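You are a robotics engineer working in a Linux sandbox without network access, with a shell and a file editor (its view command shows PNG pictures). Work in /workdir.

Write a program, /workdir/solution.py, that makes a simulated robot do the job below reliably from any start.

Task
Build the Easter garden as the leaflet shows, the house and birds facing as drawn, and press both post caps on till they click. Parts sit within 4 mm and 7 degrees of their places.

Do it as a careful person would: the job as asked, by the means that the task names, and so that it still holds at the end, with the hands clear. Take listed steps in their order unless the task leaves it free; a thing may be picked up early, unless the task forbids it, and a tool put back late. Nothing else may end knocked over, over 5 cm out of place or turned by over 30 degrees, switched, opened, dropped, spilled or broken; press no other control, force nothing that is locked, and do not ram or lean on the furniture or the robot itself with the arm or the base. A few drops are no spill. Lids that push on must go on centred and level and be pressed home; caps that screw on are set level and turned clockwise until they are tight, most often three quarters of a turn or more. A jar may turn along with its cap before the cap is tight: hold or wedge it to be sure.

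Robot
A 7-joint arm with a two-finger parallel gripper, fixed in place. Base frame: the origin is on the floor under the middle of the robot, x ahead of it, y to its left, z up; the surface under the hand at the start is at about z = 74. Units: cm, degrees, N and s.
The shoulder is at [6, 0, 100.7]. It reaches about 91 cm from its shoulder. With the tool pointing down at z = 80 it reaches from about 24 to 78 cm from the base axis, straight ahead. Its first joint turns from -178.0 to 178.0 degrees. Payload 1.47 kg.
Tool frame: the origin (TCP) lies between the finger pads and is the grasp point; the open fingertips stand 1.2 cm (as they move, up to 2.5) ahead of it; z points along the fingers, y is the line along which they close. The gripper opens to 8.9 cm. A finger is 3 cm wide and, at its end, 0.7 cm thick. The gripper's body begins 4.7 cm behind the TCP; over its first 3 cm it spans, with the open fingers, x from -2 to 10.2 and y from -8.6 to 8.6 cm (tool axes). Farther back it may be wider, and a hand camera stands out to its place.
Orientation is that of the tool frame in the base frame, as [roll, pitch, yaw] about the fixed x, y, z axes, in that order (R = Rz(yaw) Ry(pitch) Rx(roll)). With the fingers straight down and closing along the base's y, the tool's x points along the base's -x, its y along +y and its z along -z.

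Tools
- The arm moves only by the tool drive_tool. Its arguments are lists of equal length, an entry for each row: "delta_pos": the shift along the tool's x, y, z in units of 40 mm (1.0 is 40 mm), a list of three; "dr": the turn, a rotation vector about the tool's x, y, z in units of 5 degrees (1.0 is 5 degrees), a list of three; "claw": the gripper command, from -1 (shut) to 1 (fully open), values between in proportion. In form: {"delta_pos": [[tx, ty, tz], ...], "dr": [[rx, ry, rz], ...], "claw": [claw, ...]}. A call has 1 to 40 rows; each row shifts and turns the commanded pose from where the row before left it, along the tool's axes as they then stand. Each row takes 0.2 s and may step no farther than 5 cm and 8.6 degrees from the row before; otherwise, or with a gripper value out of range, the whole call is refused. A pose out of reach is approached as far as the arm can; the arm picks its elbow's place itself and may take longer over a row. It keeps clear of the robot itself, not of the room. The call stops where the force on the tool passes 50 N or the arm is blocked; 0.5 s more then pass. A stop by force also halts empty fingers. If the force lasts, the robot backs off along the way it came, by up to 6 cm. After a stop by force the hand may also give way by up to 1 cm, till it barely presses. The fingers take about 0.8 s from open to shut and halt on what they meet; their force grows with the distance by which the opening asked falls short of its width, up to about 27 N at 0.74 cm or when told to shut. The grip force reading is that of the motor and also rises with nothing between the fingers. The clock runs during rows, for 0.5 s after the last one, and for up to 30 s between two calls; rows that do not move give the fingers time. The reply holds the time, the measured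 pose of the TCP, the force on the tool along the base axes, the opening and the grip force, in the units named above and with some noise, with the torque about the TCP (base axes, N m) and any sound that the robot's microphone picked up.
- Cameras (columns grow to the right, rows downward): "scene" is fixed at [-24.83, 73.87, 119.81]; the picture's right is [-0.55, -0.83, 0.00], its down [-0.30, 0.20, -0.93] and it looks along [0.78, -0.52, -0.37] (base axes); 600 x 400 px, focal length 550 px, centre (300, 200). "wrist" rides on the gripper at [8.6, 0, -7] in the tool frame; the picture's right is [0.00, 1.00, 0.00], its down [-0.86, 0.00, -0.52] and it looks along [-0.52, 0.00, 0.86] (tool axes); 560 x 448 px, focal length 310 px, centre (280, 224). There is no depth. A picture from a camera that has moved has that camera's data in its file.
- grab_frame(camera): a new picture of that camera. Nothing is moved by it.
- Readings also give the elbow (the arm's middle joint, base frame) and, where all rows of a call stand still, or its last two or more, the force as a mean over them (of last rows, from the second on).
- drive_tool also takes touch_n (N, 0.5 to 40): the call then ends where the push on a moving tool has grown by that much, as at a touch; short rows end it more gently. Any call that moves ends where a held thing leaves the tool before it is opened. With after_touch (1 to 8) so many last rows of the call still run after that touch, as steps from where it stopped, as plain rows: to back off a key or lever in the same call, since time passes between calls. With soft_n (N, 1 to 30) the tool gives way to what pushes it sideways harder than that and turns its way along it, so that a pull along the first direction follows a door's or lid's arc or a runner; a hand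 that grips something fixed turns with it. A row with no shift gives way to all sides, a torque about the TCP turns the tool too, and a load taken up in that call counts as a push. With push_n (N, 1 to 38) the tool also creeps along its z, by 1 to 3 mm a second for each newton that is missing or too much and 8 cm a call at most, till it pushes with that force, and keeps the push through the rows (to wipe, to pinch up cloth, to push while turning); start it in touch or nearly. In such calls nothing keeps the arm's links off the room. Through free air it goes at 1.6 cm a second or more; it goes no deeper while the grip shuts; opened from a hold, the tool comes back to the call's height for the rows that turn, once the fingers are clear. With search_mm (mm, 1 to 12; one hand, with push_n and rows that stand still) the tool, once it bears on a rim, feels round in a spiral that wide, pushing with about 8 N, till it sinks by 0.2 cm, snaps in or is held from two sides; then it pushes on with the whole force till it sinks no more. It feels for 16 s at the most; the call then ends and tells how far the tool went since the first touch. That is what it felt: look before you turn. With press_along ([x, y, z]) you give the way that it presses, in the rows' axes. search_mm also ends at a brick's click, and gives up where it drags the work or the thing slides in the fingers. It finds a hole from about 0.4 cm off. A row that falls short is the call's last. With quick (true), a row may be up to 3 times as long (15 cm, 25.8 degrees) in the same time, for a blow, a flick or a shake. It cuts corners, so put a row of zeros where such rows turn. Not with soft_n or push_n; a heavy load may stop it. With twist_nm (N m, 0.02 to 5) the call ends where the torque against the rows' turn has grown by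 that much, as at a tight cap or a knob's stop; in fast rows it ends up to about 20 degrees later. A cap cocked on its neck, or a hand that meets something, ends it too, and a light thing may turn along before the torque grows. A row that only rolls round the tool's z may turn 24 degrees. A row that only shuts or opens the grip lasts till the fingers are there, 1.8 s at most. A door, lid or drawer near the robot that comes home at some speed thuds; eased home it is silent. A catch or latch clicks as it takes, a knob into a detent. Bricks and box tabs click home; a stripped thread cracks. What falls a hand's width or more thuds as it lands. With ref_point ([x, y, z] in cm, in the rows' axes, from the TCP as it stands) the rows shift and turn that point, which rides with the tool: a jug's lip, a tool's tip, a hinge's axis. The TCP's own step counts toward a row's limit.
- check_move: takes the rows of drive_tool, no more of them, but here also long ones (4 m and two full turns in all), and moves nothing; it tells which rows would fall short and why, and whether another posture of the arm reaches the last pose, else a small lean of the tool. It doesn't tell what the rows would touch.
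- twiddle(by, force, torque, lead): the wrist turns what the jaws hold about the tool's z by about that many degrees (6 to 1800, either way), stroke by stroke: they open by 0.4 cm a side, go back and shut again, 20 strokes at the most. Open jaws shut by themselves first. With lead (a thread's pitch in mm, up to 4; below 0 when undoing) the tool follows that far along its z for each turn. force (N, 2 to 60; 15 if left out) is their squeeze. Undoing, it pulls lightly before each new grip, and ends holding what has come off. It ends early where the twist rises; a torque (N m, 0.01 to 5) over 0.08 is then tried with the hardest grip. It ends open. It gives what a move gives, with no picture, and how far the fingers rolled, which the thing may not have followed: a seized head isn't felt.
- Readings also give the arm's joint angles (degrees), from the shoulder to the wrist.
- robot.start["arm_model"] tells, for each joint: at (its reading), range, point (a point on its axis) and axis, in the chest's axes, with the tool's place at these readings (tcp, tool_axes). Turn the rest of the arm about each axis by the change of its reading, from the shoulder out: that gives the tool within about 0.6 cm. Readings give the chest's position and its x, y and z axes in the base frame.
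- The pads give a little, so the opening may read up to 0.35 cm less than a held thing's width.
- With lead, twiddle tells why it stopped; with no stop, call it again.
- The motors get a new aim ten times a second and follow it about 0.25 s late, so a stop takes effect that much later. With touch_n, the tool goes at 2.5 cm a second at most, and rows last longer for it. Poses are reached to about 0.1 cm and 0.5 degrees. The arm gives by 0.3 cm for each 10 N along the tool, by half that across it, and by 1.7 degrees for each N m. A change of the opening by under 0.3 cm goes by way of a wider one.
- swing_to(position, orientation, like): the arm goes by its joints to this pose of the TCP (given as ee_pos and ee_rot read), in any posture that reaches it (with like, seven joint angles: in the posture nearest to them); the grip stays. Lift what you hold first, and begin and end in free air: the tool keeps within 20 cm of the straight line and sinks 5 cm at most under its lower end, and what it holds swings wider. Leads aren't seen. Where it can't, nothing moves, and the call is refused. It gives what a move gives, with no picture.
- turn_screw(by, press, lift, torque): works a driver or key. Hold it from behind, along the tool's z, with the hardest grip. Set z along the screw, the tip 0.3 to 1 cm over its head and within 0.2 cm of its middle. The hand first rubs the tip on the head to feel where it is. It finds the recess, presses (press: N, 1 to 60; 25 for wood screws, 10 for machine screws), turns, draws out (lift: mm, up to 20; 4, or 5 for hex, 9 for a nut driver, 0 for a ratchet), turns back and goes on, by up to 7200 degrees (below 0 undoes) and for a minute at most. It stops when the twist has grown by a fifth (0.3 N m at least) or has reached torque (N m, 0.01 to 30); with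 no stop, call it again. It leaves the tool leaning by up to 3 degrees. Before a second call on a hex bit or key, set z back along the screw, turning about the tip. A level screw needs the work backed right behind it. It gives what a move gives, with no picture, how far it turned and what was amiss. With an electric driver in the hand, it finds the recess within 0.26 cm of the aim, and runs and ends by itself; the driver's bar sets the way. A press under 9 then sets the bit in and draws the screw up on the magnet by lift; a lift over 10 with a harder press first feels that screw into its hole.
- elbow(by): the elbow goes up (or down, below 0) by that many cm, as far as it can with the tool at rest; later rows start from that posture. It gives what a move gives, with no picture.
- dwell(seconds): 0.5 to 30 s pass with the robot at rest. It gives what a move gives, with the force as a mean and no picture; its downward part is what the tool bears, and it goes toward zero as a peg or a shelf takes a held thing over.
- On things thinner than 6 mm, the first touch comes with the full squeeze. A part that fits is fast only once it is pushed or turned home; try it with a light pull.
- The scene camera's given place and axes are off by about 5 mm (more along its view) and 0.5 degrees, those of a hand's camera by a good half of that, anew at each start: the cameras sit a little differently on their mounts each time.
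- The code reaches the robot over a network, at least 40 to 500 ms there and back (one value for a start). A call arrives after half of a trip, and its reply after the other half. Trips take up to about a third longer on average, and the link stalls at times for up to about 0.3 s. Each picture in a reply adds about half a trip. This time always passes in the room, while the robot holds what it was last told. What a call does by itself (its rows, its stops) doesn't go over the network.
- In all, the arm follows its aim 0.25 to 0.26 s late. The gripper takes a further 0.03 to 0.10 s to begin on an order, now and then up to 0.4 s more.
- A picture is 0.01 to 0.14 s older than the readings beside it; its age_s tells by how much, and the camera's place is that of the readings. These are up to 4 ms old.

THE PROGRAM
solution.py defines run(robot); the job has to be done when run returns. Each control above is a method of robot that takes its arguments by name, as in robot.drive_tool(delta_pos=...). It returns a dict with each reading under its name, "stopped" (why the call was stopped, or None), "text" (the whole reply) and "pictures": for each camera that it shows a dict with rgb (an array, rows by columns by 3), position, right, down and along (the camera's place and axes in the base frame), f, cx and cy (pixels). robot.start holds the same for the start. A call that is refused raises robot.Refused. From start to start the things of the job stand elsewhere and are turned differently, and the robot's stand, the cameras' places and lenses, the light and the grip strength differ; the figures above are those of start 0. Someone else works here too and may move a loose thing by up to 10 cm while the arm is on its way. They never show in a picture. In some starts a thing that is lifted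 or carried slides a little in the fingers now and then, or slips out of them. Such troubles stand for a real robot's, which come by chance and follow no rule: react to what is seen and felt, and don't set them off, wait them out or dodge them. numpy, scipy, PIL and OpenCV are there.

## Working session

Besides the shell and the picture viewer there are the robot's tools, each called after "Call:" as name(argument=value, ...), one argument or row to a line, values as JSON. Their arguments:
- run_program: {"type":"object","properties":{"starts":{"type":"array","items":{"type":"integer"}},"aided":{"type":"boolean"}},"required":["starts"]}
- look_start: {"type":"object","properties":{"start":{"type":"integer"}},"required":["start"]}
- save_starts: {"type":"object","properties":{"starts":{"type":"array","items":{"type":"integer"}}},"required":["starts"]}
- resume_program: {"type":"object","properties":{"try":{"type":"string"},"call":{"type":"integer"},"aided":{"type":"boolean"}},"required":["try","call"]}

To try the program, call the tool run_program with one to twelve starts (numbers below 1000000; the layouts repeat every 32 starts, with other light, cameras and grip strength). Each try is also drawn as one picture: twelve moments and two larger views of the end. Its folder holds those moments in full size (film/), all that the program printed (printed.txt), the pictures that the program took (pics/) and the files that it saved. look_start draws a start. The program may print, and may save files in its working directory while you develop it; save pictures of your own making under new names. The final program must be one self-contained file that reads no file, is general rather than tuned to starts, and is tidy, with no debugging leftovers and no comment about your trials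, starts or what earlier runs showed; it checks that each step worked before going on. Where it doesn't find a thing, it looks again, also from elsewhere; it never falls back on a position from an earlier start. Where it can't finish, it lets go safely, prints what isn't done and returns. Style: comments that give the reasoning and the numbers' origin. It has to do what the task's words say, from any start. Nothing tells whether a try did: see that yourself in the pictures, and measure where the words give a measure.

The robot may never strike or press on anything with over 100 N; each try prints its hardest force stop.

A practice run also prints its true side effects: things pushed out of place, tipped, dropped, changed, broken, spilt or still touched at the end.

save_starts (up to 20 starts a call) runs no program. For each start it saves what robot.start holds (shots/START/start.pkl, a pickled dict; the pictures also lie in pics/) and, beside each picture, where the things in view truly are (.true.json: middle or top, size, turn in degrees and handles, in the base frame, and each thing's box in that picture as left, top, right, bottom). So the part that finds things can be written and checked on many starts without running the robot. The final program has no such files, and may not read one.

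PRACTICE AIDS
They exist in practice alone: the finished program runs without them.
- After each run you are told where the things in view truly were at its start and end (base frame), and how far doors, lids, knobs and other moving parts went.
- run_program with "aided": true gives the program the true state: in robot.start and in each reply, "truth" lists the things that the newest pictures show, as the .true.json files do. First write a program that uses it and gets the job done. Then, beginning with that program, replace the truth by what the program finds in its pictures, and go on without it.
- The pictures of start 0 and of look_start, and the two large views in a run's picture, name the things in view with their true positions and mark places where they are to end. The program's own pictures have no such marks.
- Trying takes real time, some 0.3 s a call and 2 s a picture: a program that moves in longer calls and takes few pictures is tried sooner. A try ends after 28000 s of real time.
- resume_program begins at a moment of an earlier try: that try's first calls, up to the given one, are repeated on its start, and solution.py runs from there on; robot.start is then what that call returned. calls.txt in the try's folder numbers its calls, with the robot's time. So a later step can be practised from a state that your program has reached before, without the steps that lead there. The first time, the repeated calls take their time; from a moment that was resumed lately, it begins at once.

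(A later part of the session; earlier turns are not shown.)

```bash
cd /workdir; python3 -c "
import json
for i in (22,20):
  for c in ('scene','wrist'):
    print(i,c)
    for x in json.load(open(f'shots/{i}/pics/000_{c}.true.json'))['things'][6:]: print('  ',x)
"
cat > dev/base0.py <<'EOF'
import numpy as np, cv2, json, time, pickle, os, sys
from scipy.spatial.transform import Rotation as Rot
np.set_printoptions(precision=3,suppress=True,linewidth=200)
def Rm(e): return Rot.from_euler('xyz', e, degrees=True).as_matrix()
def rv(v): return Rot.from_rotvec(v).as_matrix()
def Rz(d): return rv([0,0,np.radians(d)])
def unit(v):
    v=np.asarray(v,float); return v/np.linalg.norm(v)
CAM_P=np.array([8.625,0,-6.985])
CAM_R=np.array([[0,1,0],[-0.8559,0,-0.5172],[-0.5172,0,0.8559]]).T
CAM_R=Rot.from_matrix(CAM_R).as_matrix()
DOWN=np.diag([1.,-1,-1])
def polar(p,R):
    az=np.degrees(np.arctan2(p[1],p[0]-6)); L=Rz(-az)@R
    z=L[:,2]; ax=np.cross([0,0,-1],z); n=np.linalg.norm(ax)
    t=ax/max(n,1e-9)*np.arctan2(n,-z[2])
    S=DOWN.T@rv(-t)@L
    return np.array([az,np.hypot(p[0]-6,p[1]),p[2],*np.degrees(t[:2]),np.degrees(np.arctan2(S[1,0],S[0,0]))])
def unpolar(c):
    p=Rz(c[0])@[c[1],0,c[2]]+[6,0,0]
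    return p,Rz(c[0])@rv(np.radians([c[3],c[4],0]))@DOWN@Rz(c[5])
class Arm:
    def __init__(s,robot):
        s.r=robot; s.claw=1.0; s.take(robot.start); s.log=[]
    def take(s,o):
        s.last=o; s.p=np.array(o['ee_pos'],float); s.R=Rm(o['ee_rot']); s.q=np.array(o['joint angles'])
    def rows(s,poses,step=4.5,turn=8.0):
        D=[];A=[];p0,R0=s.p,s.R
        for p1,R1 in poses:
            w=Rot.from_matrix(R0.T@R1).as_rotvec()
            n=max(1,int(np.ceil(max(np.linalg.norm(p1-p0)/step,np.degrees(np.linalg.norm(w))/turn))))
            R=R0
            for i in range(n):
                D.append((R.T@(p1-p0)/n/4).tolist()); A.append((np.degrees(w)/n/5).tolist())
                R=R@rv(w/n)
            p0,R0=p1,R1
        return D,A
    def run(s,poses,claw=None,step=4.5,**kw):
        if claw is not None: s.claw=claw
        D,A=s.rows(poses,step)
        for i in range(0,len(D),40):
            o=s.r.drive_tool(delta_pos=D[i:i+40],dr=A[i:i+40],claw=[s.claw]*len(D[i:i+40]),**kw)
            if o['stopped']: break
        s.take(o)
        print('go',np.round(poses[-1][0],2),'err',s.p-poses[-1][0],np.degrees(Rot.from_matrix(s.R.T@poses[-1][1]).magnitude()).round(2),o['stopped'],o['time'],o['joint angles'],polar(s.p,s.R)[3:].round(0),o['force'])
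        return o
    def go(s,p,R=None,**kw):
        return s.run([(np.asarray(p,float),s.R if R is None else R)],**kw)
    def travel(s,p,R,z=None):
        a=polar(s.p,s.R); b=polar(p,R)
        j=s.q[6]+s.q[4]*np.cos(np.radians(s.q[5]))
        a[5]+=360*np.round((j-a[5])/360)
        pts=[]
        if z is not None:
            a[2]=max(a[2],z); b[2]=max(b[2],z); pts.append(unpolar(a))
        d=b-a
        n=int(np.ceil(max(np.linalg.norm(d[3:])/7,np.linalg.norm([d[0]*a[1]/57,d[1],d[2]])/4,1)))
        pts+=[unpolar(a+d*(i+1)/n) for i in range(n)]
        pts.append((np.asarray(p,float),R))
        return s.run(pts)
    def aim(s,target,dist,az,el,off=0,roll=0):
        "camera at azimuth az / elevation el from the target, tool above-behind it"
        e=np.array([np.cos(np.radians(el))*np.cos(np.radians(az)),np.cos(np.radians(el))*np.sin(np.radians(az)),np.sin(np.radians(el))])
        along=-e; right=np.array([np.sin(np.radians(az)),-np.cos(np.radians(az)),0]); down=np.cross(along,right)
        C=np.array([right,down,along]).T@rv([np.radians(-off),0,0])@Rz(roll)
        R=C@CAM_R.T
        return np.asarray(target)+e*dist-R@CAM_P,R
    def shot(s,cam='wrist',tag=''):
        o=s.r.grab_frame(camera=cam); pic=o['pictures'][cam]
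        s.log.append(dict(tag=tag,cam=cam,pic=pic,p=s.p,R=s.R,gap=s.last['finger_gap'],truth=o.get('truth')))
        return pic
    def save(s):
        pickle.dump(s.log,open('log.pkl','wb'))
EOF
cat dev/base0.py > solution.py; cat >> solution.py <<'EOF'
def run(robot):
    a=Arm(robot)
    T=robot.start['truth']
    rail=[t for t in T if t['name']=='fence rail'][0]; yaw=rail['yaw']
    K=lambda u,v,z: Rz(yaw)@[u,v,0]+[rail['centre'][0],rail['centre'][1],z]
    try:
        for az,el,d in ((-60,70,28),(-10,65,26),(40,75,26),(90,85,26),(140,70,26),(190,65,26),(240,60,24),(240,88,18),(180,88,15),(90,88,15),(0,88,15)):
            a.travel(*a.aim(K(0,14,76),d,yaw+az,el)); a.go(a.p); a.shot(tag='plate')
        for name,c,d in (('picket',K(-25.5,14,78),20),('post',K(-24.5,6.5,78),17),('rail',K(-8,0,76),15),('pins',K(-25,-3,75),15),('hold',K(25,10,75),20),('hold',K(25,18,75),18)):
            for az,el in ((180,88),(180,55),(225,35),(0,50)):
                if name=='hold' and el<50: continue
                a.travel(*a.aim(c,d,yaw+az,el,off=-8),z=90); a.shot(tag=name)
        seen=set()
        for t in T:
            if t['name'] in seen or t['name'].startswith('fence p') or t['name']=='fence rail': continue
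            seen.add(t['name'])
            c=np.array(t['centre'])
            for az,el,d in ((0,88,16),(0,50,16),(60,25,16),(0,18,16),(-60,25,16),(-120,25,16),(-150,50,16),(130,25,16)):
                p,R=a.aim(c,d,az,el,off=-8)
                a.travel(p,R,z=89); a.shot(tag=t['name'])
    finally:
        a.save()
EOF
python3 -c "
exec(open('/workdir/dev/base0.py').read())
class R: start=dict(ee_pos=[47.89,-18.59,102.93],ee_rot=[180,0,180.],**{'joint angles':[0]*7})
a=Arm(R); print(polar(a.p,a.R))
p,R=a.aim([50,0,76],16,0,20,off=-8); print(p,R,polar(p,R), R.T@(np.array([50,0,76])-p))
"
```

```text
22 scene
   {'name': 'fence post', 'centre': [37.5, 11.0, 78.0], 'size': [1.6, 1.6, 6.5], 'yaw': -90.0, 'tilt': 0, 'foot_top_z': [74.8, 81.3], 'box': [264, 257, 276, 287]}
   {'name': 'fence post', 'centre': [37.5, 4.5, 78.0], 'size': [1.6, 1.6, 6.5], 'yaw': -90.0, 'tilt': 0, 'foot_top_z': [74.8, 81.3], 'box': [286, 248, 297, 276]}
   {'name': 'fence rail', 'centre': [31.0, -17.0, 75.8], 'size': [26.0, 1.7, 0.8], 'yaw': -90.0, 'tilt': 0, 'foot_top_z': [75.4, 76.2], 'box': [340, 234, 407, 272]}
   {'name': 'hen house', 'centre': [24.5, -29.0, 78.0], 'size': [4.8, 4.0, 6.8], 'yaw': 28.0, 'tilt': 0, 'foot_top_z': [74.6, 81.4], 'box': [417, 219, 431, 249]}
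   {'name': 'wooden tulip', 'centre': [42.8, -61.1, 74.7], 'size': [2.1, 2.1, 7.2], 'yaw': -135.0, 'tilt': 83, 'foot_top_z': [73.1, 76.4], 'box': [412, 203, 425, 210]}
   {'name': 'wooden tulip', 'centre': [56.4, -57.0, 74.7], 'size': [2.1, 2.1, 7.2], 'yaw': -86.0, 'tilt': 83, 'foot_top_z': [73.1, 76.4], 'box': [359, 198, 382, 205]}
   {'name': 'peg chick', 'centre': [39.5, -46.5, 77.3], 'size': [2.8, 3.2, 5.4], 'yaw': 162.0, 'tilt': 0, 'foot_top_z': [74.6, 80.0], 'box': [400, 200, 411, 219]}
   {'name': 'peg chick', 'centre': [66.7, -50.7, 76.7], 'size': [2.8, 3.2, 5.4], 'yaw': -142.0, 'tilt': 0, 'foot_top_z': [74.0, 79.4], 'box': [325, 185, 335, 203]}
   {'name': 'garden egg', 'centre': [40.8, -35.7, 76.8], 'size': [2.6, 2.6, 4.4], 'yaw': 42.0, 'tilt': 0, 'foot_top_z': [74.6, 79.0], 'box': [375, 211, 385, 228]}
   {'name': 'post cap', 'centre': [34.7, -14.3, 75.6], 'size': [2.0, 2.0, 2.0], 'yaw': -13.0, 'tilt': 0, 'foot_top_z': [74.6, 76.6], 'box': [351, 247, 360, 258]}
22 wrist
   {'name': 'fence post', 'centre': [37.5, 11.0, 78.0], 'size': [1.6, 1.6, 6.5], 'yaw': -90.0, 'tilt': 0, 'foot_top_z': [74.8, 81.3]}
   {'name': 'fence post', 'centre': [37.5, 4.5, 78.0], 'size': [1.6, 1.6, 6.5], 'yaw': -90.0, 'tilt': 0, 'foot_top_z': [74.8, 81.3], 'box': [518, 77, 560, 101]}
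   {'name': 'fence rail', 'centre': [31.0, -17.0, 75.8], 'size': [26.0, 1.7, 0.8], 'yaw': -90.0, 'tilt': 0, 'foot_top_z': [75.4, 76.2], 'box': [150, 0, 461, 16]}
   {'name': 'hen house', 'centre': [24.5, -29.0, 78.0], 'size': [4.8, 4.0, 6.8], 'yaw': 28.0, 'tilt': 0, 'foot_top_z': [74.6, 81.4]}
   {'name': 'wooden tulip', 'centre': [42.8, -61.1, 74.7], 'size': [2.1, 2.1, 7.2], 'yaw': -135.0, 'tilt': 83, 'foot_top_z': [73.1, 76.4]}
   {'name': 'wooden tulip', 'centre': [56.4, -57.0, 74.7], 'size': [2.1, 2.1, 7.2], 'yaw': -86.0, 'tilt': 83, 'foot_top_z': [73.1, 76.4], 'box': [0, 252, 9, 265]}
   {'name': 'peg chick', 'centre': [39.5, -46.5, 77.3], 'size': [2.8, 3.2, 5.4], 'yaw': 162.0, 'tilt': 0, 'foot_top_z': [74.6, 80.0], 'box': [0, 98, 14, 125]}
   {'name': 'peg chick', 'centre': [66.7, -50.7, 76.7], 'size': [2.8, 3.2, 5.4], 'yaw': -142.0, 'tilt': 0, 'foot_top_z': [74.0, 79.4], 'box': [40, 296, 71, 329]}
   {'name': 'garden egg', 'centre': [40.8, -35.7, 76.8], 'size': [2.6, 2.6, 4.4], 'yaw': 42.0, 'tilt': 0, 'foot_top_z': [74.6, 79.0], 'box': [93, 111, 126, 140]}
   {'name': 'post cap', 'centre': [34.7, -14.3, 75.6], 'size': [2.0, 2.0, 2.0], 'yaw': -13.0, 'tilt': 0, 'foot_top_z': [74.6, 76.6], 'box': [321, 40, 345, 65]}
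20 scene
   {'name': 'fence post', 'centre': [42.5, 6.0, 78.0], 'size': [1.6, 1.6, 6.5], 'yaw': -90.0, 'tilt': 0, 'foot_top_z': [74.8, 81.3], 'box': [194, 281, 211, 315]}
   {'name': 'fence post', 'centre': [42.5, -0.5, 78.0], 'size': [1.6, 1.6, 6.5], 'yaw': -90.0, 'tilt': 0, 'foot_top_z': [74.8, 81.3], 'box': [227, 262, 243, 295]}
   {'name': 'fence rail', 'centre': [36.0, -22.0, 75.8], 'size': [26.0, 1.7, 0.8], 'yaw': -90.0, 'tilt': 0, 'foot_top_z': [75.4, 76.2], 'box': [298, 218, 394, 287]}
   {'name': 'hen house', 'centre': [53.9, -42.4, 78.1], 'size': [4.8, 4.0, 6.8], 'yaw': -8.0, 'tilt': 3, 'foot_top_z': [74.5, 81.6], 'box': [327, 156, 356, 187]}
   {'name': 'wooden tulip', 'centre': [45.4, -59.3, 75.3], 'size': [2.1, 2.1, 7.2], 'yaw': -90.0, 'tilt': 83, 'foot_top_z': [73.7, 77.0], 'box': [400, 166, 430, 176]}
   {'name': 'wooden tulip', 'centre': [30.9, -56.1, 75.2], 'size': [2.1, 2.1, 7.2], 'yaw': 120.0, 'tilt': 81, 'foot_top_z': [73.4, 77.0], 'box': [446, 186, 482, 198]}
   {'name': 'wooden tulip', 'centre': [57.4, -57.6, 75.3], 'size': [2.1, 2.1, 7.2], 'yaw': 115.0, 'tilt': 83, 'foot_top_z': [73.7, 77.0], 'box': [352, 150, 382, 162]}
   {'name': 'wooden hen', 'centre': [29.5, -17.8, 77.7], 'size': [4.9, 2.4, 6.2], 'yaw': 89.0, 'tilt': 0, 'foot_top_z': [74.6, 80.8], 'box': [358, 251, 377, 281]}
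   {'name': 'peg chick', 'centre': [65.9, -53.2, 76.7], 'size': [2.8, 3.2, 5.4], 'yaw': 170.0, 'tilt': 0, 'foot_top_z': [74.0, 79.4], 'box': [325, 138, 336, 155]}
   {'name': 'peg chick', 'centre': [60.0, -45.0, 77.3], 'size': [2.8, 3.2, 5.4], 'yaw': 96.0, 'tilt': 0, 'foot_top_z': [74.6, 80.0], 'box': [321, 152, 332, 174]}
20 wrist
   {'name': 'fence post', 'centre': [42.5, 6.0, 78.0], 'size': [1.6, 1.6, 6.5], 'yaw': -90.0, 'tilt': 0, 'foot_top_z': [74.8, 81.3], 'box': [200, 100, 225, 124]}
   {'name': 'fence post', 'centre': [42.5, -0.5, 78.0], 'size': [1.6, 1.6, 6.5], 'yaw': -90.0, 'tilt': 0, 'foot_top_z': [74.8, 81.3], 'box': [130, 100, 163, 124]}
   {'name': 'fence rail', 'centre': [36.0, -22.0, 75.8], 'size': [26.0, 1.7, 0.8], 'yaw': -90.0, 'tilt': 0, 'foot_top_z': [75.4, 76.2], 'box': [0, 24, 54, 46]}
   {'name': 'hen house', 'centre': [53.9, -42.4, 78.1], 'size': [4.8, 4.0, 6.8], 'yaw': -8.0, 'tilt': 3, 'foot_top_z': [74.5, 81.6]}
   {'name': 'wooden tulip', 'centre': [45.4, -59.3, 75.3], 'size': [2.1, 2.1, 7.2], 'yaw': -90.0, 'tilt': 83, 'foot_top_z': [73.7, 77.0]}
   {'name': 'wooden tulip', 'centre': [30.9, -56.1, 75.2], 'size': [2.1, 2.1, 7.2], 'yaw': 120.0, 'tilt': 81, 'foot_top_z': [73.4, 77.0]}
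   {'name': 'wooden tulip', 'centre': [57.4, -57.6, 75.3], 'size': [2.1, 2.1, 7.2], 'yaw': 115.0, 'tilt': 83, 'foot_top_z': [73.7, 77.0]}
   {'name': 'wooden hen', 'centre': [29.5, -17.8, 77.7], 'size': [4.9, 2.4, 6.2], 'yaw': 89.0, 'tilt': 0, 'foot_top_z': [74.6, 80.8]}
   {'name': 'peg chick', 'centre': [65.9, -53.2, 76.7], 'size': [2.8, 3.2, 5.4], 'yaw': 170.0, 'tilt': 0, 'foot_top_z': [74.0, 79.4]}
   {'name': 'peg chick', 'centre': [60.0, -45.0, 77.3], 'size': [2.8, 3.2, 5.4], 'yaw': 96.0, 'tilt': 0, 'foot_top_z': [74.6, 80.0]}
[-23.931  45.83  102.93    0.      0.    156.069]
[54.048  0.    79.9  ] [[ 0.858  0.    -0.513]
 [ 0.    -1.     0.   ]
 [-0.513  0.    -0.858]] [ 0.    48.048 79.9    0.    30.856  0.   ] [-1.475  0.     5.424]
```

```bash
cd /workdir; sed -i 's/off=-8/off=6/g' solution.py; python3 - <<'EOF'
s=open('/workdir/solution.py').read()
s=s.replace("        for name,c,d in (('picket'","        for name,c,d in () if yaw!=-90 or rail['centre'][0]>33 else (('picket'")
s=s.replace("            seen.add(t['name'])","            if (t['name'] in ('wooden hen','hen house roof','hen house','wooden tulip'))==(rail['centre'][0]<33): continue\n            seen.add(t['name'])")
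open('/workdir/solution.py','w').write(s)
EOF
```

```text
(no output)
```

Call:
run_program(
  starts=[22,4],
  aided=true,
)

```text
start 22: the program ran to its end; ended at 260 s after 129 calls; force stops 0; side effects: none; picture: runs/005_start22/film.png
truly, at the start (base frame, cm): fence picket middle [52.0, 13.5, 78.6], turned -90.0 degrees; fence picket middle [52.0, 8.5, 78.6], turned -90.0 degrees; fence picket middle [52.0, 3.5, 78.6], turned -90.0 degrees; fence picket middle [45.0, 13.5, 78.6], turned -90.0 degrees; fence picket middle [45.0, 8.5, 78.6], turned -90.0 degrees; fence picket middle [45.0, 3.5, 78.6], turned -90.0 degrees; fence post middle [37.5, 11.0, 78.0], turned -90.0 degrees; fence post middle [37.5, 4.5, 78.0], turned -90.0 degrees; fence rail middle [31.0, -17.0, 75.8], turned -90.0 degrees; hen house middle [24.5, -29.0, 78.0], turned 28.0 degrees; wooden tulip middle [42.8, -61.1, 74.7], turned -135.0 degrees; wooden tulip middle [56.4, -57.0, 74.7], turned -86.0 degrees; peg chick middle [39.5, -46.5, 77.3], turned 162.0 degrees; peg chick middle [66.7, -50.7, 76.7], turned -142.0 degrees; garden egg middle [40.8, -35.7, 76.8], turned 42.0 degrees; post cap middle [34.7, -14.3, 75.6], turned -13.0 degrees
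truly, at the end (base frame, cm): fence picket middle [52.0, 13.5, 78.6], turned -90.0 degrees; fence picket middle [52.0, 8.5, 78.6], turned -90.0 degrees; fence picket middle [52.0, 3.5, 78.6], turned -90.0 degrees; fence picket middle [45.0, 13.5, 78.6], turned -90.0 degrees; fence picket middle [45.0, 8.5, 78.6], turned -90.0 degrees; fence picket middle [45.0, 3.5, 78.6], turned -90.0 degrees; fence post middle [37.5, 11.0, 78.0], turned -90.0 degrees; fence post middle [37.5, 4.5, 78.0], turned -90.0 degrees; fence rail middle [31.0, -17.0, 75.8], turned -90.0 degrees; hen house middle [24.5, -29.0, 78.0], turned 28.0 degrees; hen house roof middle [25.3, -44.7, 76.0], turned -32.0 degrees; wooden tulip middle [42.8, -61.1, 74.7], turned -135.0 degrees; wooden tulip middle [33.9, -57.8, 75.0], turned -129.0 degrees; wooden tulip middle [56.4, -57.0, 74.7], turned -86.0 degrees; peg chick middle [39.5, -46.5, 77.3], turned 162.0 degrees; peg chick middle [66.7, -50.7, 76.7], turned -142.0 degrees
] 0.18 None 185.2 [93.2, -18.2, -143.1, 142.5, 24.1, -18.9, 149.0] [  3. -40. 175.] [-0.2, -0.5, 0.3]
go [ 36.17 -35.7   82.98] err [-0.003 -0.02  -0.127] 0.31 None 193.3 [41.1, -50.9, -99.2, 136.0, -55.9, 35.3, -20.2] [ 18. -15. -50.] [0.3, -0.3, -0.2]
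go [ 40.96 -35.7   84.52] err [0.083 0.03  0.043] 0.46 None 196.0 [85.0, -43.3, -113.4, 104.4, -48.0, 78.3, -10.6] [-11.  10. -45.] [-0.8, 1.4, 0.4]
go [ 42.5  -32.75  83.73] err [-0.142 -0.017  0.073] 0.18 None 199.5 [94.5, -38.7, -112.2, 119.4, -76.3, 82.2, -39.9] [ -39.   -8. -102.] [0.4, 0.5, 0.5]
go [ 45.02 -35.7   83.26] err [-0.052  0.08  -0.011] 0.28 None 203.2 [126.1, -65.5, -131.4, 56.8, -56.5, 119.6, -14.6] [-32.  35. -42.] [0.4, 0.3, 0.7]
go [ 42.5  -38.65  83.73] err [ 0.178 -0.113 -0.127] 0.52 None 207.0 [110.5, -68.5, -130.9, 47.1, -28.0, 114.7, 27.2] [10. 39. 14.] [0.3, 0.4, -1.1]
go [ 39.1  -38.65  83.73] err [0.032 0.077 0.123] 0.35 None 210.7 [74.3, -46.8, -126.3, 99.0, -1.0, 69.1, 64.1] [37. 13. 70.] [0.5, -0.3, -0.2]
go [ 40.66 -35.78  84.52] err [ 0.046  0.018 -0.017] 0.32 None 213.6 [79.1, -21.5, -127.7, 123.1, -3.7, 41.1, 101.9] [ 14.  -4. 104.] [0.0, 0.2, 0.4]
go [ 38.61 -33.09  83.73] err [-0.052 -0.077 -0.007] 0.36 None 223.9 [48.4, -23.8, -101.4, 143.6, -123.8, 18.2, -73.3] [  -3.  -40. -176.] [-0.1, 0.1, -0.4]
go [ 30.07 -14.3   81.78] err [-0.053 -0.04   0.103] 0.37 None 229.8 [-7.9, -38.1, -53.1, 179.6, -40.1, 15.8, -19.5] [ 12. -20. -30.] [-0.7, 0.2, 0.0]
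go [ 34.86 -14.3   83.32] err [-0.007 -0.12   0.093] 0.27 None 232.6 [17.2, -6.3, -40.3, 144.6, -11.9, 54.9, -14.5] [ -7.  14. -27.] [-0.7, -0.4, 0.6]
go [ 36.4  -11.35  82.53] err [ 0.048  0.213 -0.107] 0.38 None 236.1 [25.3, 3.7, -24.6, 143.1, -37.2, 62.1, -33.2] [-40.   7. -80.] [1.0, -0.8, -0.7]
go [ 38.92 -14.3   82.06] err [-0.082  0.09   0.029] 0.35 None 239.8 [13.7, 32.6, -33.2, 108.9, 1.3, 87.9, -23.0] [-18.  43. -23.] [-0.4, -0.1, -0.6]
go [ 36.4  -17.25  82.53] err [-0.002 -0.273 -0.007] 0.5 None 243.3 [2.1, 27.1, -44.6, 117.1, 27.7, 86.0, 0.8] [20. 35. 30.] [-0.3, 0.0, 0.2]
go [ 33.   -17.25  82.53] err [ 0.202  0.117 -0.117] 0.37 None 246.8 [8.6, -0.5, -62.2, 147.5, 42.4, 58.9, 35.5] [39.  1. 88.] [-0.7, -0.8, -0.7]
go [ 34.56 -14.38  83.32] err [-0.274  0.058 -0.007] 0.27 None 249.8 [-12.2, -21.2, -22.3, 164.3, 11.5, 29.3, 106.6] [ 13.  -8. 123.] [-0.3, 0.2, 0.5]
go [ 32.51 -11.69  82.53] err [0.158 0.023 4.293] 0.4 None 259.9 [15.5, -57.9, -37.7, 181.1, -87.8, 51.0, -83.4] [ -18.  -36. -154.] [-0.5, 0.0, 0.5]

start 4: the program ran to its end; ended at 165 s after 98 calls; force stops 0; side effects: none; picture: runs/005_start4/film.png
truly, at the start (base frame, cm): fence picket middle [57.0, 13.5, 78.6], turned -90.0 degrees; fence picket middle [57.0, 8.5, 78.6], turned -90.0 degrees; fence picket middle [57.0, 3.5, 78.6], turned -90.0 degrees; fence picket middle [50.0, 13.5, 78.6], turned -90.0 degrees; fence picket middle [50.0, 8.5, 78.6], turned -90.0 degrees; fence picket middle [50.0, 3.5, 78.6], turned -90.0 degrees; fence post middle [42.5, 11.0, 78.0], turned -90.0 degrees; fence post middle [42.5, 4.5, 78.0], turned -90.0 degrees; fence rail middle [36.0, -17.0, 75.8], turned -90.0 degrees; hen house middle [29.3, -30.9, 78.0],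 turned -37.0 degrees; hen house roof middle [32.6, -49.4, 76.0], turned -146.0 degrees; wooden tulip middle [53.2, -45.8, 75.3], turned 21.0 degrees; wooden tulip middle [63.7, -48.4, 74.7], turned 167.0 degrees; wooden tulip middle [46.5, -44.0, 75.3], turned 22.0 degrees; wooden hen middle [48.4, -56.6, 77.1], turned -2.0 degrees; peg chick middle [66.0, -41.5, 76.7], turned 42.0 degrees
truly, at the end (base frame, cm): fence picket middle [57.0, 13.5, 78.6], turned -90.0 degrees; fence picket middle [57.0, 8.5, 78.6], turned -90.0 degrees; fence picket middle [57.0, 3.5, 78.6], turned -90.0 degrees; fence picket middle [50.0, 13.5, 78.6], turned -90.0 degrees; fence picket middle [50.0, 8.5, 78.6], turned -90.0 degrees; fence picket middle [50.0, 3.5, 78.6], turned -90.0 degrees; fence post middle [42.5, 11.0, 78.0], turned -90.0 degrees; fence post middle [42.5, 4.5, 78.0], turned -90.0 degrees; fence rail middle [36.0, -17.0, 75.8], turned -90.0 degrees; hen house middle [29.3, -30.9, 78.0], turned -37.0 degrees; hen house roof middle [32.6, -49.4, 76.0], turned -146.0 degrees; wooden tulip middle [53.2, -45.8, 75.3], turned 21.0 degrees; wooden tulip middle [63.7, -48.4, 74.7], turned 167.0 degrees; wooden tulip middle [46.5, -44.0, 75.3], turned 22.0 degrees; wooden hen middle [48.4, -56.6, 77.1], turned -2.0 degrees; peg chick middle [66.0, -41.5, 76.7], turned 42.0 degrees
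0.057 -0.267] 0.25 None 100.5 [18.4, 74.4, -86.0, 137.8, 123.2, 64.8, 97.9] [  8. -39. 168.] [0.1, 0.2, -0.1]
go [ 48.57 -45.8   81.48] err [-0.073  0.09   0.283] 0.06 None 108.2 [3.5, 90.9, -96.3, 100.4, 113.1, 98.6, -93.8] [ 17. -16. -47.] [-0.2, -0.5, -0.3]
go [ 53.36 -45.8   83.02] err [ 0.043 -0.08   0.083] 0.17 None 111.0 [-19.2, 88.1, -104.0, 39.8, 86.3, 108.0, -61.6] [-10.  11. -44.] [0.2, -0.1, 0.7]
go [ 54.9  -42.85  82.23] err [-0.052  0.223 -0.077] 0.16 None 114.6 [15.9, 101.7, -100.8, 78.8, 69.6, 77.5, -119.5] [ -39.   -8. -101.] [0.1, 0.3, 0.0]
go [ 57.42 -45.8   81.76] err [-1.642  1.69   7.299] 37.77 None 116.9 [-19.6, 83.4, -98.4, 19.0, 58.6, 106.8, -84.1] [-36.   8. -78.] [0.2, -0.3, 0.8]
go [ 54.9  -48.75  82.23] err [0.838 4.667 6.883] 95.79 None 118.1 [-19.8, 82.6, -94.1, 18.9, 54.9, 106.4, -83.0] [-35.   9. -78.] [0.3, -0.6, 0.1]
go [ 51.5  -48.75  82.23] err [1.522 1.937 6.733] 58.76 None 122.5 [-39.1, 76.5, -82.4, 20.4, 87.4, 112.4, 7.8] [12. 10. 20.] [-0.4, -0.2, 0.0]
go [ 53.06 -45.88  83.02] err [0.116 0.018 0.183] 0.59 None 126.5 [-8.4, 73.0, -79.2, 74.0, 84.4, 90.5, 69.3] [ 14.  -4. 106.] [0.3, 0.9, -0.1]
go [ 51.01 -43.19  82.23] err [-0.122 -0.197  0.063] 0.48 None 138.1 [-23.6, 32.6, -30.0, 119.4, -51.2, -15.1, -118.9] [  -4.  -40. -174.] [0.2, 0.3, 0.6]
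go [ 43.77 -56.6   83.28] err [-0.033 -0.01  -0.017] 0.4 None 143.4 [-71.6, 43.0, 13.8, 83.6, 15.5, 44.6, -72.5] [ 19. -12. -56.] [-1.6, 0.2, -0.1]
go [ 48.56 -56.6   84.82] err [-1.347  0.12   4.153] 10.56 None 145.8 [-53.1, 67.7, 2.0, 23.6, -5.1, 91.5, -52.2] [ -3.   3. -54.] [0.5, -0.1, -0.4]
go [ 50.1  -53.65  84.03] err [ 0.068  0.153 -0.137] 0.18 None 149.3 [-35.7, 48.9, -6.6, 74.1, -41.7, 57.4, -76.4] [ -37.  -14. -110.] [0.3, -0.2, 0.0]
go [ 52.62 -56.6   83.56] err [-1.712  2.1    5.249] 42.85 None 151.4 [-36.8, 70.2, -7.5, 26.6, -29.2, 90.1, -80.1] [-37.  -1. -93.] [-0.1, 0.2, -0.7]
go [ 50.1  -59.55  84.03] err [0.778 5.057 5.033] 101.46 None 152.6 [-37.0, 72.6, -7.9, 21.9, -28.7, 92.1, -80.8] [-37.  -1. -92.] [-0.5, 0.1, 0.3]
go [ 46.7  -59.55  84.03] err [3.732 4.887 4.973] 153.65 None 154.2 [-34.7, 70.4, -24.5, 26.4, -9.0, 89.1, -76.1] [-32.   0. -83.] [-0.6, -0.4, 0.0]
go [ 48.26 -56.68  84.82] err [-0.094 -0.122  0.343] 0.51 None 160.8 [-46.9, 60.1, -25.7, 48.6, 38.2, 76.8, 79.9] [15. -2. 97.] [1.3, -0.4, 1.0]
go [ 46.21 -53.99  84.03] err [ 0.008  0.073 -0.167] 0.22 None 164.8 [-23.8, 38.2, -27.8, 103.7, 84.3, 10.6, 109.3] [  2. -40. 177.] [-0.2, -0.4, 0.8]
```

```bash
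cd /workdir; ls runs; cat runs/*start22/printed.txt | cut -c1-220
```

```text
004_start1
005_start22
005_start4
go [ 42.87 -18.23  93.79] err [0.064 0.112 0.119] 0.14 None 1.8 [-34.0, -4.2, 12.0, 125.5, -8.5, 65.7, 131.9] [ -9.   6. 124.] [-0.2, 0.5, 0.4]
go [ 42.93 -18.12  93.91] err [ 0.01 -0.02  0.03] 0.14 None 2.6 [-34.0, -4.3, 12.0, 125.5, -8.5, 65.7, 131.9] [ -9.   6. 124.] [0.9, 0.7, 0.3]
go [ 44.45 -20.11  91.7 ] err [-0.051 -0.148 -0.136] 0.47 None 5.1 [-32.8, -4.3, 7.7, 131.1, -7.3, 51.7, 79.0] [-6. -2. 72.] [-0.2, 0.1, 0.2]
go [ 44.4  -20.26  91.56] err [-0.01  0.    0.01] 0.1 None 5.9 [-32.9, -4.3, 7.7, 131.2, -7.3, 51.7, 79.1] [-6. -2. 72.] [-0.1, 0.4, -0.9]
go [ 45.25 -17.3   92.01] err [0.042 0.066 0.014] 0.32 None 8.2 [-26.9, -13.1, 5.7, 143.6, -10.5, 35.7, 36.6] [ -7. -14.  26.] [0.1, -0.5, 0.3]
go [ 45.29 -17.23  92.02] err [ 0.01 -0.01  0.  ] 0.14 None 9.0 [-27.0, -13.1, 5.7, 143.6, -10.5, 35.8, 36.6] [ -7. -14.  26.] [-0.7, 0.4, 0.0]
go [ 42.6  -17.    91.83] err [-0.081  0.04  -0.05 ] 0.36 None 11.5 [-7.5, -23.8, -21.6, 156.6, 9.1, 23.0, -36.9] [ 11. -24. -25.] [-0.2, 0.1, 0.0]
go [ 42.52 -16.96  91.78] err [ 0.   -0.01  0.  ] 0.11 None 12.3 [-7.5, -23.8, -21.5, 156.5, 9.1, 23.0, -36.8] [ 11. -24. -25.] [-0.4, -0.8, 0.7]
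go [ 46.14 -15.64  91.91] err [0.036 0.006 0.058] 0.33 None 14.8 [4.9, -6.9, -30.3, 133.0, 9.8, 50.5, -81.5] [ 11.  -4. -71.] [-1.1, -0.6, 0.1]
go [ 46.18 -15.63  91.97] err [-0.01  0.    0.  ] 0.1 None 15.6 [4.9, -7.0, -30.2, 133.0, 9.8, 50.4, -81.4] [ 11.  -4. -71.] [0.8, 0.4, -0.1]
go [ 44.45 -13.89  91.7 ] err [-0.021 -0.022 -0.046] 0.51 None 18.1 [8.4, -6.6, -30.0, 131.5, 1.8, 57.5, -122.6] [   5.    3. -120.] [-0.1, 0.1, 0.0]
go [ 44.43 -13.91  91.65] err [-0.01 -0.02 -0.01] 0.1 None 18.9 [8.4, -6.6, -30.0, 131.5, 1.9, 57.5, -122.5] [   5.    3. -120.] [-0.3, 0.2, -0.4]
go [ 41.95 -15.24  89.63] err [-0.025 -0.038 -0.029] 0.23 None 21.5 [10.1, -10.6, -32.7, 138.7, -6.8, 51.5, -167.7] [   0.    1. -173.] [0.1, 0.1, 0.0]
go [ 41.93 -15.28  89.6 ] err [0. 0. 0.] 0.0 None 22.3 [10.1, -10.6, -32.7, 138.7, -6.8, 51.5, -167.7] [   0.    1. -173.] [0.6, -0.2, 0.1]
go [ 48.03 -18.75  83.69] err [-0.024  0.002 -0.008] 0.28 None 24.3 [-29.2, 30.6, 4.8, 96.4, 0.3, 82.4, -174.5] [   3.   29. -174.] [-0.3, 0.6, -0.7]
go [ 48.01 -18.75  83.68] err [-0.01  0.01  0.03] 0.0 None 25.1 [-29.2, 30.5, 4.8, 96.4, 0.3, 82.4, -174.5] [   3.   29. -174.] [0.4, -0.7, -0.3]
go [ 45.   -20.61  80.69] err [0.08  0.038 0.13 ] 0.11 None 27.8 [-36.9, 21.5, -1.3, 117.3, 26.0, 62.8, -144.7] [  26.   14. -118.] [0.6, 0.4, 0.1]
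go [ 45.08 -20.57  80.82] err [-0.02  0.   -0.09] 0.1 None 28.6 [-36.9, 21.6, -1.2, 117.2, 26.0, 62.7, -144.8] [  26.   14. -118.] [-1.3, -0.6, 0.0]
go [ 41.39 -17.    80.69] err [-0.022  0.08  -0.02 ] 0.31 None 32.5 [-23.6, -1.6, 2.6, 154.0, 89.3, 10.2, -107.5] [ 13. -26. -25.] [-1.2, -0.5, -0.4]
go [ 41.37 -16.92  80.67] err [0.01 0.   0.  ] 0.14 None 33.3 [-23.6, -1.6, 2.6, 153.9, 89.3, 10.2, -107.6] [ 13. -26. -25.] [-0.7, 0.1, -0.3]
go [ 45.   -13.39  80.69] err [ 0.08   0.032 -0.01 ] 0.11 None 37.5 [-31.6, 7.0, 23.1, 141.3, -53.1, 40.8, 125.1] [-28.  -9.  71.] [-0.9, 0.2, 1.2]
go [ 45.08 -13.36  80.68] err [-0.04 -0.01 -0.02] 0.1 None 38.3 [-31.6, 7.0, 23.1, 141.4, -53.0, 40.8, 125.0] [-28.  -9.  71.] [0.6, -0.9, 0.0]
go [45.    4.01 88.18] err [-0.1   -0.052  0.025] 0.11 None 44.7 [-1.4, -6.1, -3.5, 140.2, 29.3, 51.8, -114.4] [ 23.  -2. -84.] [0.1, 0.3, 0.0]
go [45.   10.28 88.98] err [ 0.16   0.032 -0.128] 0.2 None 46.8 [4.1, -4.0, 14.9, 134.8, -10.5, 52.7, -64.6] [-10.   2. -75.] [1.3, 1.2, 0.0]
go [41.16 12.34 87.71] err [-0.204  0.124  0.123] 0.27 None 49.3 [9.0, -15.3, 23.2, 151.9, -36.5, 41.1, -75.3] [ -27.  -13. -115.] [-0.5, 0.2, 0.5]
go [45.    5.77 88.78] err [ 0.08  -0.112 -0.141] 0.06 None 56.8 [-17.2, -8.1, 18.5, 140.3, 23.1, 49.5, 75.7] [15. -2. 98.] [-0.4, 0.3, -0.6]
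go [37.5   2.91 85.18] err [ 0.04  -0.018 -0.077] 0.22 None 63.6 [2.0, -16.2, -9.5, 155.7, 28.4, 46.8, -118.1] [ 23.  -2. -85.] [0.6, -0.6, 0.2]
go [37.5   7.56 86.52] err [-0.11  -0.017  0.07 ] 0.26 None 65.9 [-0.8, -18.4, 19.7, 152.4, -4.2, 48.2, -69.5] [ -9.   2. -77.] [0.1, 0.1, 0.6]
go [35.4   9.6  85.99] err [ 0.229  0.111 -0.167] 0.3 None 68.4 [2.9, -28.2, 32.6, 165.0, -25.8, 35.5, -81.1] [ -27.  -14. -117.] [0.3, 0.0, -0.3]
go [37.5   6.7  86.48] err [-0.18  -0.03   0.137] 0.33 None 75.9 [-33.9, -25.4, 37.8, 154.7, 39.1, 53.1, 65.1] [ 15.  -3. 102.] [0.7, 0.0, -0.1]
go [ 31.   -13.66  81.18] err [-0.11  -0.008  0.112] 0.27 None 83.7 [-21.4, -7.7, -19.1, 153.2, 19.7, 51.2, -144.9] [  20.   11. -119.] [1.6, -0.5, 0.2]
go [ 31.   -10.09  82.88] err [0.28  0.02  0.068] 0.48 None 86.2 [-26.2, -27.9, 11.6, 169.1, -7.3, 36.2, -99.7] [  -9.   -3. -111.] [0.4, -0.2, 0.5]
go [30.06 -8.06 82.84] err [ 0.04  -0.03   4.761] 0.27 None 89.4 [53.4, -113.2, -57.9, 181.1, -90.1, 113.9, -93.9] [ -13.  -27. -154.] [-0.3, 0.3, 0.2]
go [31.   -8.51 82.95] err [-0.14   0.124 -0.221] 0.39 None 97.3 [40.5, -63.1, -75.6, 159.2, -51.4, 66.0, 103.2] [14.  5. 71.] [1.0, -0.5, -0.6]
go [28.    3.34 80.18] err [ 0.13  -0.208 -0.058] 0.36 None 108.5 [47.6, -94.0, -89.3, 169.7, -71.8, 80.3, -53.6] [ 23.  -3. -82.] [-0.1, -0.6, 1.0]
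go [28.    6.91 81.88] err [ 0.08  -0.06   0.028] 0.16 None 111.2 [82.2, -58.2, -63.7, 166.2, -60.9, 74.3, -20.1] [ -9.   3. -73.] [-0.1, -0.8, 0.2]
go [27.06  8.94 81.84] err [-0.02   0.08   0.291] 0.36 None 114.1 [95.8, -50.6, -52.6, 172.7, -70.0, 78.1, -37.2] [ -28.  -11. -112.] [-0.5, 0.3, 0.1]
go [28.    8.49 81.95] err [-0.02  -0.106  0.049] 0.48 None 122.2 [41.3, -44.5, -45.2, 176.3, -23.4, 39.6, 113.5] [ 14.  -5. 111.] [0.3, -0.6, 0.8]
go [ 41.   -46.49  85.18] err [ 0.13   0.278 -0.045] 0.18 None 131.9 [84.4, -78.9, -92.1, 65.8, -58.5, 103.5, -116.9] [  14.   18. -143.] [-0.6, 0.7, -0.1]
go [ 41.   -40.22  85.98] err [-0.21  -0.198  0.052] 0.26 None 134.4 [65.1, -69.6, -87.7, 112.7, -80.0, 83.9, -91.7] [  -6.   -7. -139.] [-1.0, 0.2, 0.3]
go [ 41.   -44.73  85.78] err [-0.     0.068 -0.191] 0.3 None 140.8 [79.5, -60.8, -108.0, 83.2, -44.7, 84.5, 62.2] [ 9. 12. 38.] [0.5, -0.7, 0.4]
go [ 49.   -46.56  83.18] err [-0.12  -0.003 -0.096] 0.36 None 147.7 [112.8, -67.6, -139.7, 41.8, -20.5, 94.7, -131.8] [  15.   17. -137.] [0.2, -0.5, -0.9]
go [ 49.   -41.37  84.34] err [ 0.14  -0.041  0.191] 0.33 None 150.7 [111.7, -31.4, -149.2, 101.4, -31.1, 48.0, -111.9] [  -7.   -7. -134.] [-0.4, -0.6, 0.0]
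go [ 49.   -43.44  84.25] err [ 0.07   0.003 -0.089] 0.4 None 157.4 [111.5, -48.6, -149.2, 71.8, -12.1, 75.4, 49.4] [11. 11. 45.] [-0.3, -0.4, 0.5]
go [ 34.87 -46.5   83.48] err [-0.133  0.16   0.153] 0.11 None 162.3 [61.4, -33.3, -122.6, 120.6, -12.0, 31.2, -58.3] [ 20. -12. -58.] [0.0, -0.2, -0.4]
go [ 39.66 -46.5   85.02] err [-0.147 -0.12  -0.177] 0.11 None 165.0 [101.1, -41.0, -140.7, 86.6, -36.5, 75.1, -30.3] [-12.   9. -54.] [0.2, -0.5, 0.3]
go [ 41.2  -43.55  84.23] err [ 0.138 -0.077  0.103] 0.32 None 168.3 [106.6, -31.7, -139.1, 109.6, -70.7, 66.1, -53.5] [ -37.  -14. -111.] [0.4, -0.8, -0.1]
go [ 43.72 -46.5   83.76] err [-0.312  0.49   5.149] 5.86 None 171.8 [137.5, -73.0, -153.7, 21.6, -54.8, 121.7, -46.7] [-36.  25. -57.] [-0.4, -0.2, 0.6]
go [ 41.2  -49.45  84.23] err [1.978 3.447 4.713] 62.83 None 173.0 [138.5, -73.8, -159.4, 18.9, -49.2, 121.8, -46.0] [-35.  26. -54.] [-0.5, 0.0, 0.4]
go [ 37.8  -49.45  84.23] err [ 0.142  0.007 -0.077] 0.32 None 178.4 [85.1, -62.2, -132.0, 64.0, -6.9, 87.2, 62.6] [36. 18. 63.] [0.8, 0.3, 0.6]
go [ 39.36 -46.58  85.02] err [-0.084  0.008  0.013] 0.19 None 181.3 [83.6, -34.6, -136.4, 102.0, -10.4, 51.6, 98.2] [15. -1. 96.] [-0.3, -0.8, -0.6]
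go [ 37.31 -43.89  84.23] err [-0.142 -0.067  0.143] 0.18 None 185.2 [93.2, -18.2, -143.1, 142.5, 24.1, -18.9, 149.0] [  3. -40. 175.] [-0.2, -0.5, 0.3]
go [ 36.17 -35.7   82.98] err [-0.003 -0.02  -0.127] 0.31 None 193.3 [41.1, -50.9, -99.2, 136.0, -55.9, 35.3, -20.2] [ 18. -15. -50.] [0.3, -0.3, -0.2]
go [ 40.96 -35.7   84.52] err [0.083 0.03  0.043] 0.46 None 196.0 [85.0, -43.3, -113.4, 104.4, -48.0, 78.3, -10.6] [-11.  10. -45.] [-0.8, 1.4, 0.4]
go [ 42.5  -32.75  83.73] err [-0.142 -0.017  0.073] 0.18 None 199.5 [94.5, -38.7, -112.2, 119.4, -76.3, 82.2, -39.9] [ -39.   -8. -102.] [0.4, 0.5, 0.5]
go [ 45.02 -35.7   83.26] err [-0.052  0.08  -0.011] 0.28 None 203.2 [126.1, -65.5, -131.4, 56.8, -56.5, 119.6, -14.6] [-32.  35. -42.] [0.4, 0.3, 0.7]
go [ 42.5  -38.65  83.73] err [ 0.178 -0.113 -0.127] 0.52 None 207.0 [110.5, -68.5, -130.9, 47.1, -28.0, 114.7, 27.2] [10. 39. 14.] [0.3, 0.4, -1.1]
go [ 39.1  -38.65  83.73] err [0.032 0.077 0.123] 0.35 None 210.7 [74.3, -46.8, -126.3, 99.0, -1.0, 69.1, 64.1] [37. 13. 70.] [0.5, -0.3, -0.2]
go [ 40.66 -35.78  84.52] err [ 0.046  0.018 -0.017] 0.32 None 213.6 [79.1, -21.5, -127.7, 123.1, -3.7, 41.1, 101.9] [ 14.  -4. 104.] [0.0, 0.2, 0.4]
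go [ 38.61 -33.09  83.73] err [-0.052 -0.077 -0.007] 0.36 None 223.9 [48.4, -23.8, -101.4, 143.6, -123.8, 18.2, -73.3] [  -3.  -40. -176.] [-0.1, 0.1, -0.4]
go [ 30.07 -14.3   81.78] err [-0.053 -0.04   0.103] 0.37 None 229.8 [-7.9, -38.1, -53.1, 179.6, -40.1, 15.8, -19.5] [ 12. -20. -30.] [-0.7, 0.2, 0.0]
go [ 34.86 -14.3   83.32] err [-0.007 -0.12   0.093] 0.27 None 232.6 [17.2, -6.3, -40.3, 144.6, -11.9, 54.9, -14.5] [ -7.  14. -27.] [-0.7, -0.4, 0.6]
go [ 36.4  -11.35  82.53] err [ 0.048  0.213 -0.107] 0.38 None 236.1 [25.3, 3.7, -24.6, 143.1, -37.2, 62.1, -33.2] [-40.   7. -80.] [1.0, -0.8, -0.7]
go [ 38.92 -14.3   82.06] err [-0.082  0.09   0.029] 0.35 None 239.8 [13.7, 32.6, -33.2, 108.9, 1.3, 87.9, -23.0] [-18.  43. -23.] [-0.4, -0.1, -0.6]
go [ 36.4  -17.25  82.53] err [-0.002 -0.273 -0.007] 0.5 None 243.3 [2.1, 27.1, -44.6, 117.1, 27.7, 86.0, 0.8] [20. 35. 30.] [-0.3, 0.0, 0.2]
go [ 33.   -17.25  82.53] err [ 0.202  0.117 -0.117] 0.37 None 246.8 [8.6, -0.5, -62.2, 147.5, 42.4, 58.9, 35.5] [39.  1. 88.] [-0.7, -0.8, -0.7]
go [ 34.56 -14.38  83.32] err [-0.274  0.058 -0.007] 0.27 None 249.8 [-12.2, -21.2, -22.3, 164.3, 11.5, 29.3, 106.6] [ 13.  -8. 123.] [-0.3, 0.2, 0.5]
go [ 32.51 -11.69  82.53] err [0.158 0.023 4.293] 0.4 None 259.9 [15.5, -57.9, -37.7, 181.1, -87.8, 51.0, -83.4] [ -18.  -36. -154.] [-0.5, 0.0, 0.5]
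```

```bash
cd /workdir; cat > dev/mont.py <<'EOF'
import cv2,numpy as np
def mont(ims,cols,fn,labels=None,scale=1,rgb=True):
    out=[]
    h=max(i.shape[0] for i in ims); w=max(i.shape[1] for i in ims)
    for k,i in enumerate(ims):
        if i.ndim==2: i=np.dstack([i]*3)
        t=np.zeros((h,w,3),np.uint8); t[:i.shape[0],:i.shape[1]]=i[...,::-1] if rgb else i
        if scale!=1: t=cv2.resize(t,None,fx=scale,fy=scale,interpolation=cv2.INTER_CUBIC if scale>1 else cv2.INTER_AREA)
        if labels is not None: cv2.putText(t,str(labels[k]),(3,14),0,0.5,(0,255,255),1)
        out.append(t)
    while len(out)%cols: out.append(np.zeros_like(out[0]))
    cv2.imwrite(fn,np.vstack([np.hstack(out[i:i+cols]) for i in range(0,len(out),cols)]))
EOF
cd dev; python3 -c "
from mont import *; import pickle
L=pickle.load(open('../runs/005_start22/log.pkl','rb'))
print([(i,l['tag']) for i,l in enumerate(L)])
idx=[7,9,11,12,13,15,16,17,19,20,23,24,27,28,29,30]
mont([L[i]['pic']['rgb'][::-1,::-1] for i in idx[:12]],3,'../v/a.png',idx)
L=pickle.load(open('../runs/005_start4/log.pkl','rb'))
print([(i,l['tag']) for i,l in enumerate(L)])
"
```

```text
[(0, 'plate'), (1, 'plate'), (2, 'plate'), (3, 'plate'), (4, 'plate'), (5, 'plate'), (6, 'plate'), (7, 'plate'), (8, 'plate'), (9, 'plate'), (10, 'plate'), (11, 'picket'), (12, 'picket'), (13, 'picket'), (14, 'picket'), (15, 'post'), (16, 'post'), (17, 'post'), (18, 'post'), (19, 'rail'), (20, 'rail'), (21, 'rail'), (22, 'rail'), (23, 'pins'), (24, 'pins'), (25, 'pins'), (26, 'pins'), (27, 'hold'), (28, 'hold'), (29, 'hold'), (30, 'hold'), (31, 'hold'), (32, 'hold'), (33, 'peg chick'), (34, 'peg chick'), (35, 'peg chick'), (36, 'peg chick'), (37, 'peg chick'), (38, 'peg chick'), (39, 'peg chick'), (40, 'peg chick'), (41, 'garden egg'), (42,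 'garden egg'), (43, 'garden egg'), (44, 'garden egg'), (45, 'garden egg'), (46, 'garden egg'), (47, 'garden egg'), (48, 'garden egg'), (49, 'post cap'), (50, 'post cap'), (51, 'post cap'), (52, 'post cap'), (53, 'post cap'), (54, 'post cap'), (55, 'post cap'), (56, 'post cap')]
[(0, 'plate'), (1, 'plate'), (2, 'plate'), (3, 'plate'), (4, 'plate'), (5, 'plate'), (6, 'plate'), (7, 'plate'), (8, 'plate'), (9, 'plate'), (10, 'plate'), (11, 'hen house'), (12, 'hen house'), (13, 'hen house'), (14, 'hen house'), (15, 'hen house'), (16, 'hen house'), (17, 'hen house'), (18, 'hen house'), (19, 'hen house roof'), (20, 'hen house roof'), (21, 'hen house roof'), (22, 'hen house roof'), (23, 'hen house roof'), (24, 'hen house roof'), (25, 'hen house roof'), (26, 'hen house roof'), (27, 'wooden tulip'), (28, 'wooden tulip'), (29, 'wooden tulip'), (30, 'wooden tulip'), (31, 'wooden tulip'), (32, 'wooden tulip'), (33, 'wooden tulip'), (34, 'wooden tulip'), (35, 'wooden hen'), (36, 'wooden hen'), (37, 'wooden hen'), (38, 'wooden hen'), (39, 'wooden hen'), (40, 'wooden hen'), (41, 'wooden hen'), (42, 'wooden hen')]
```

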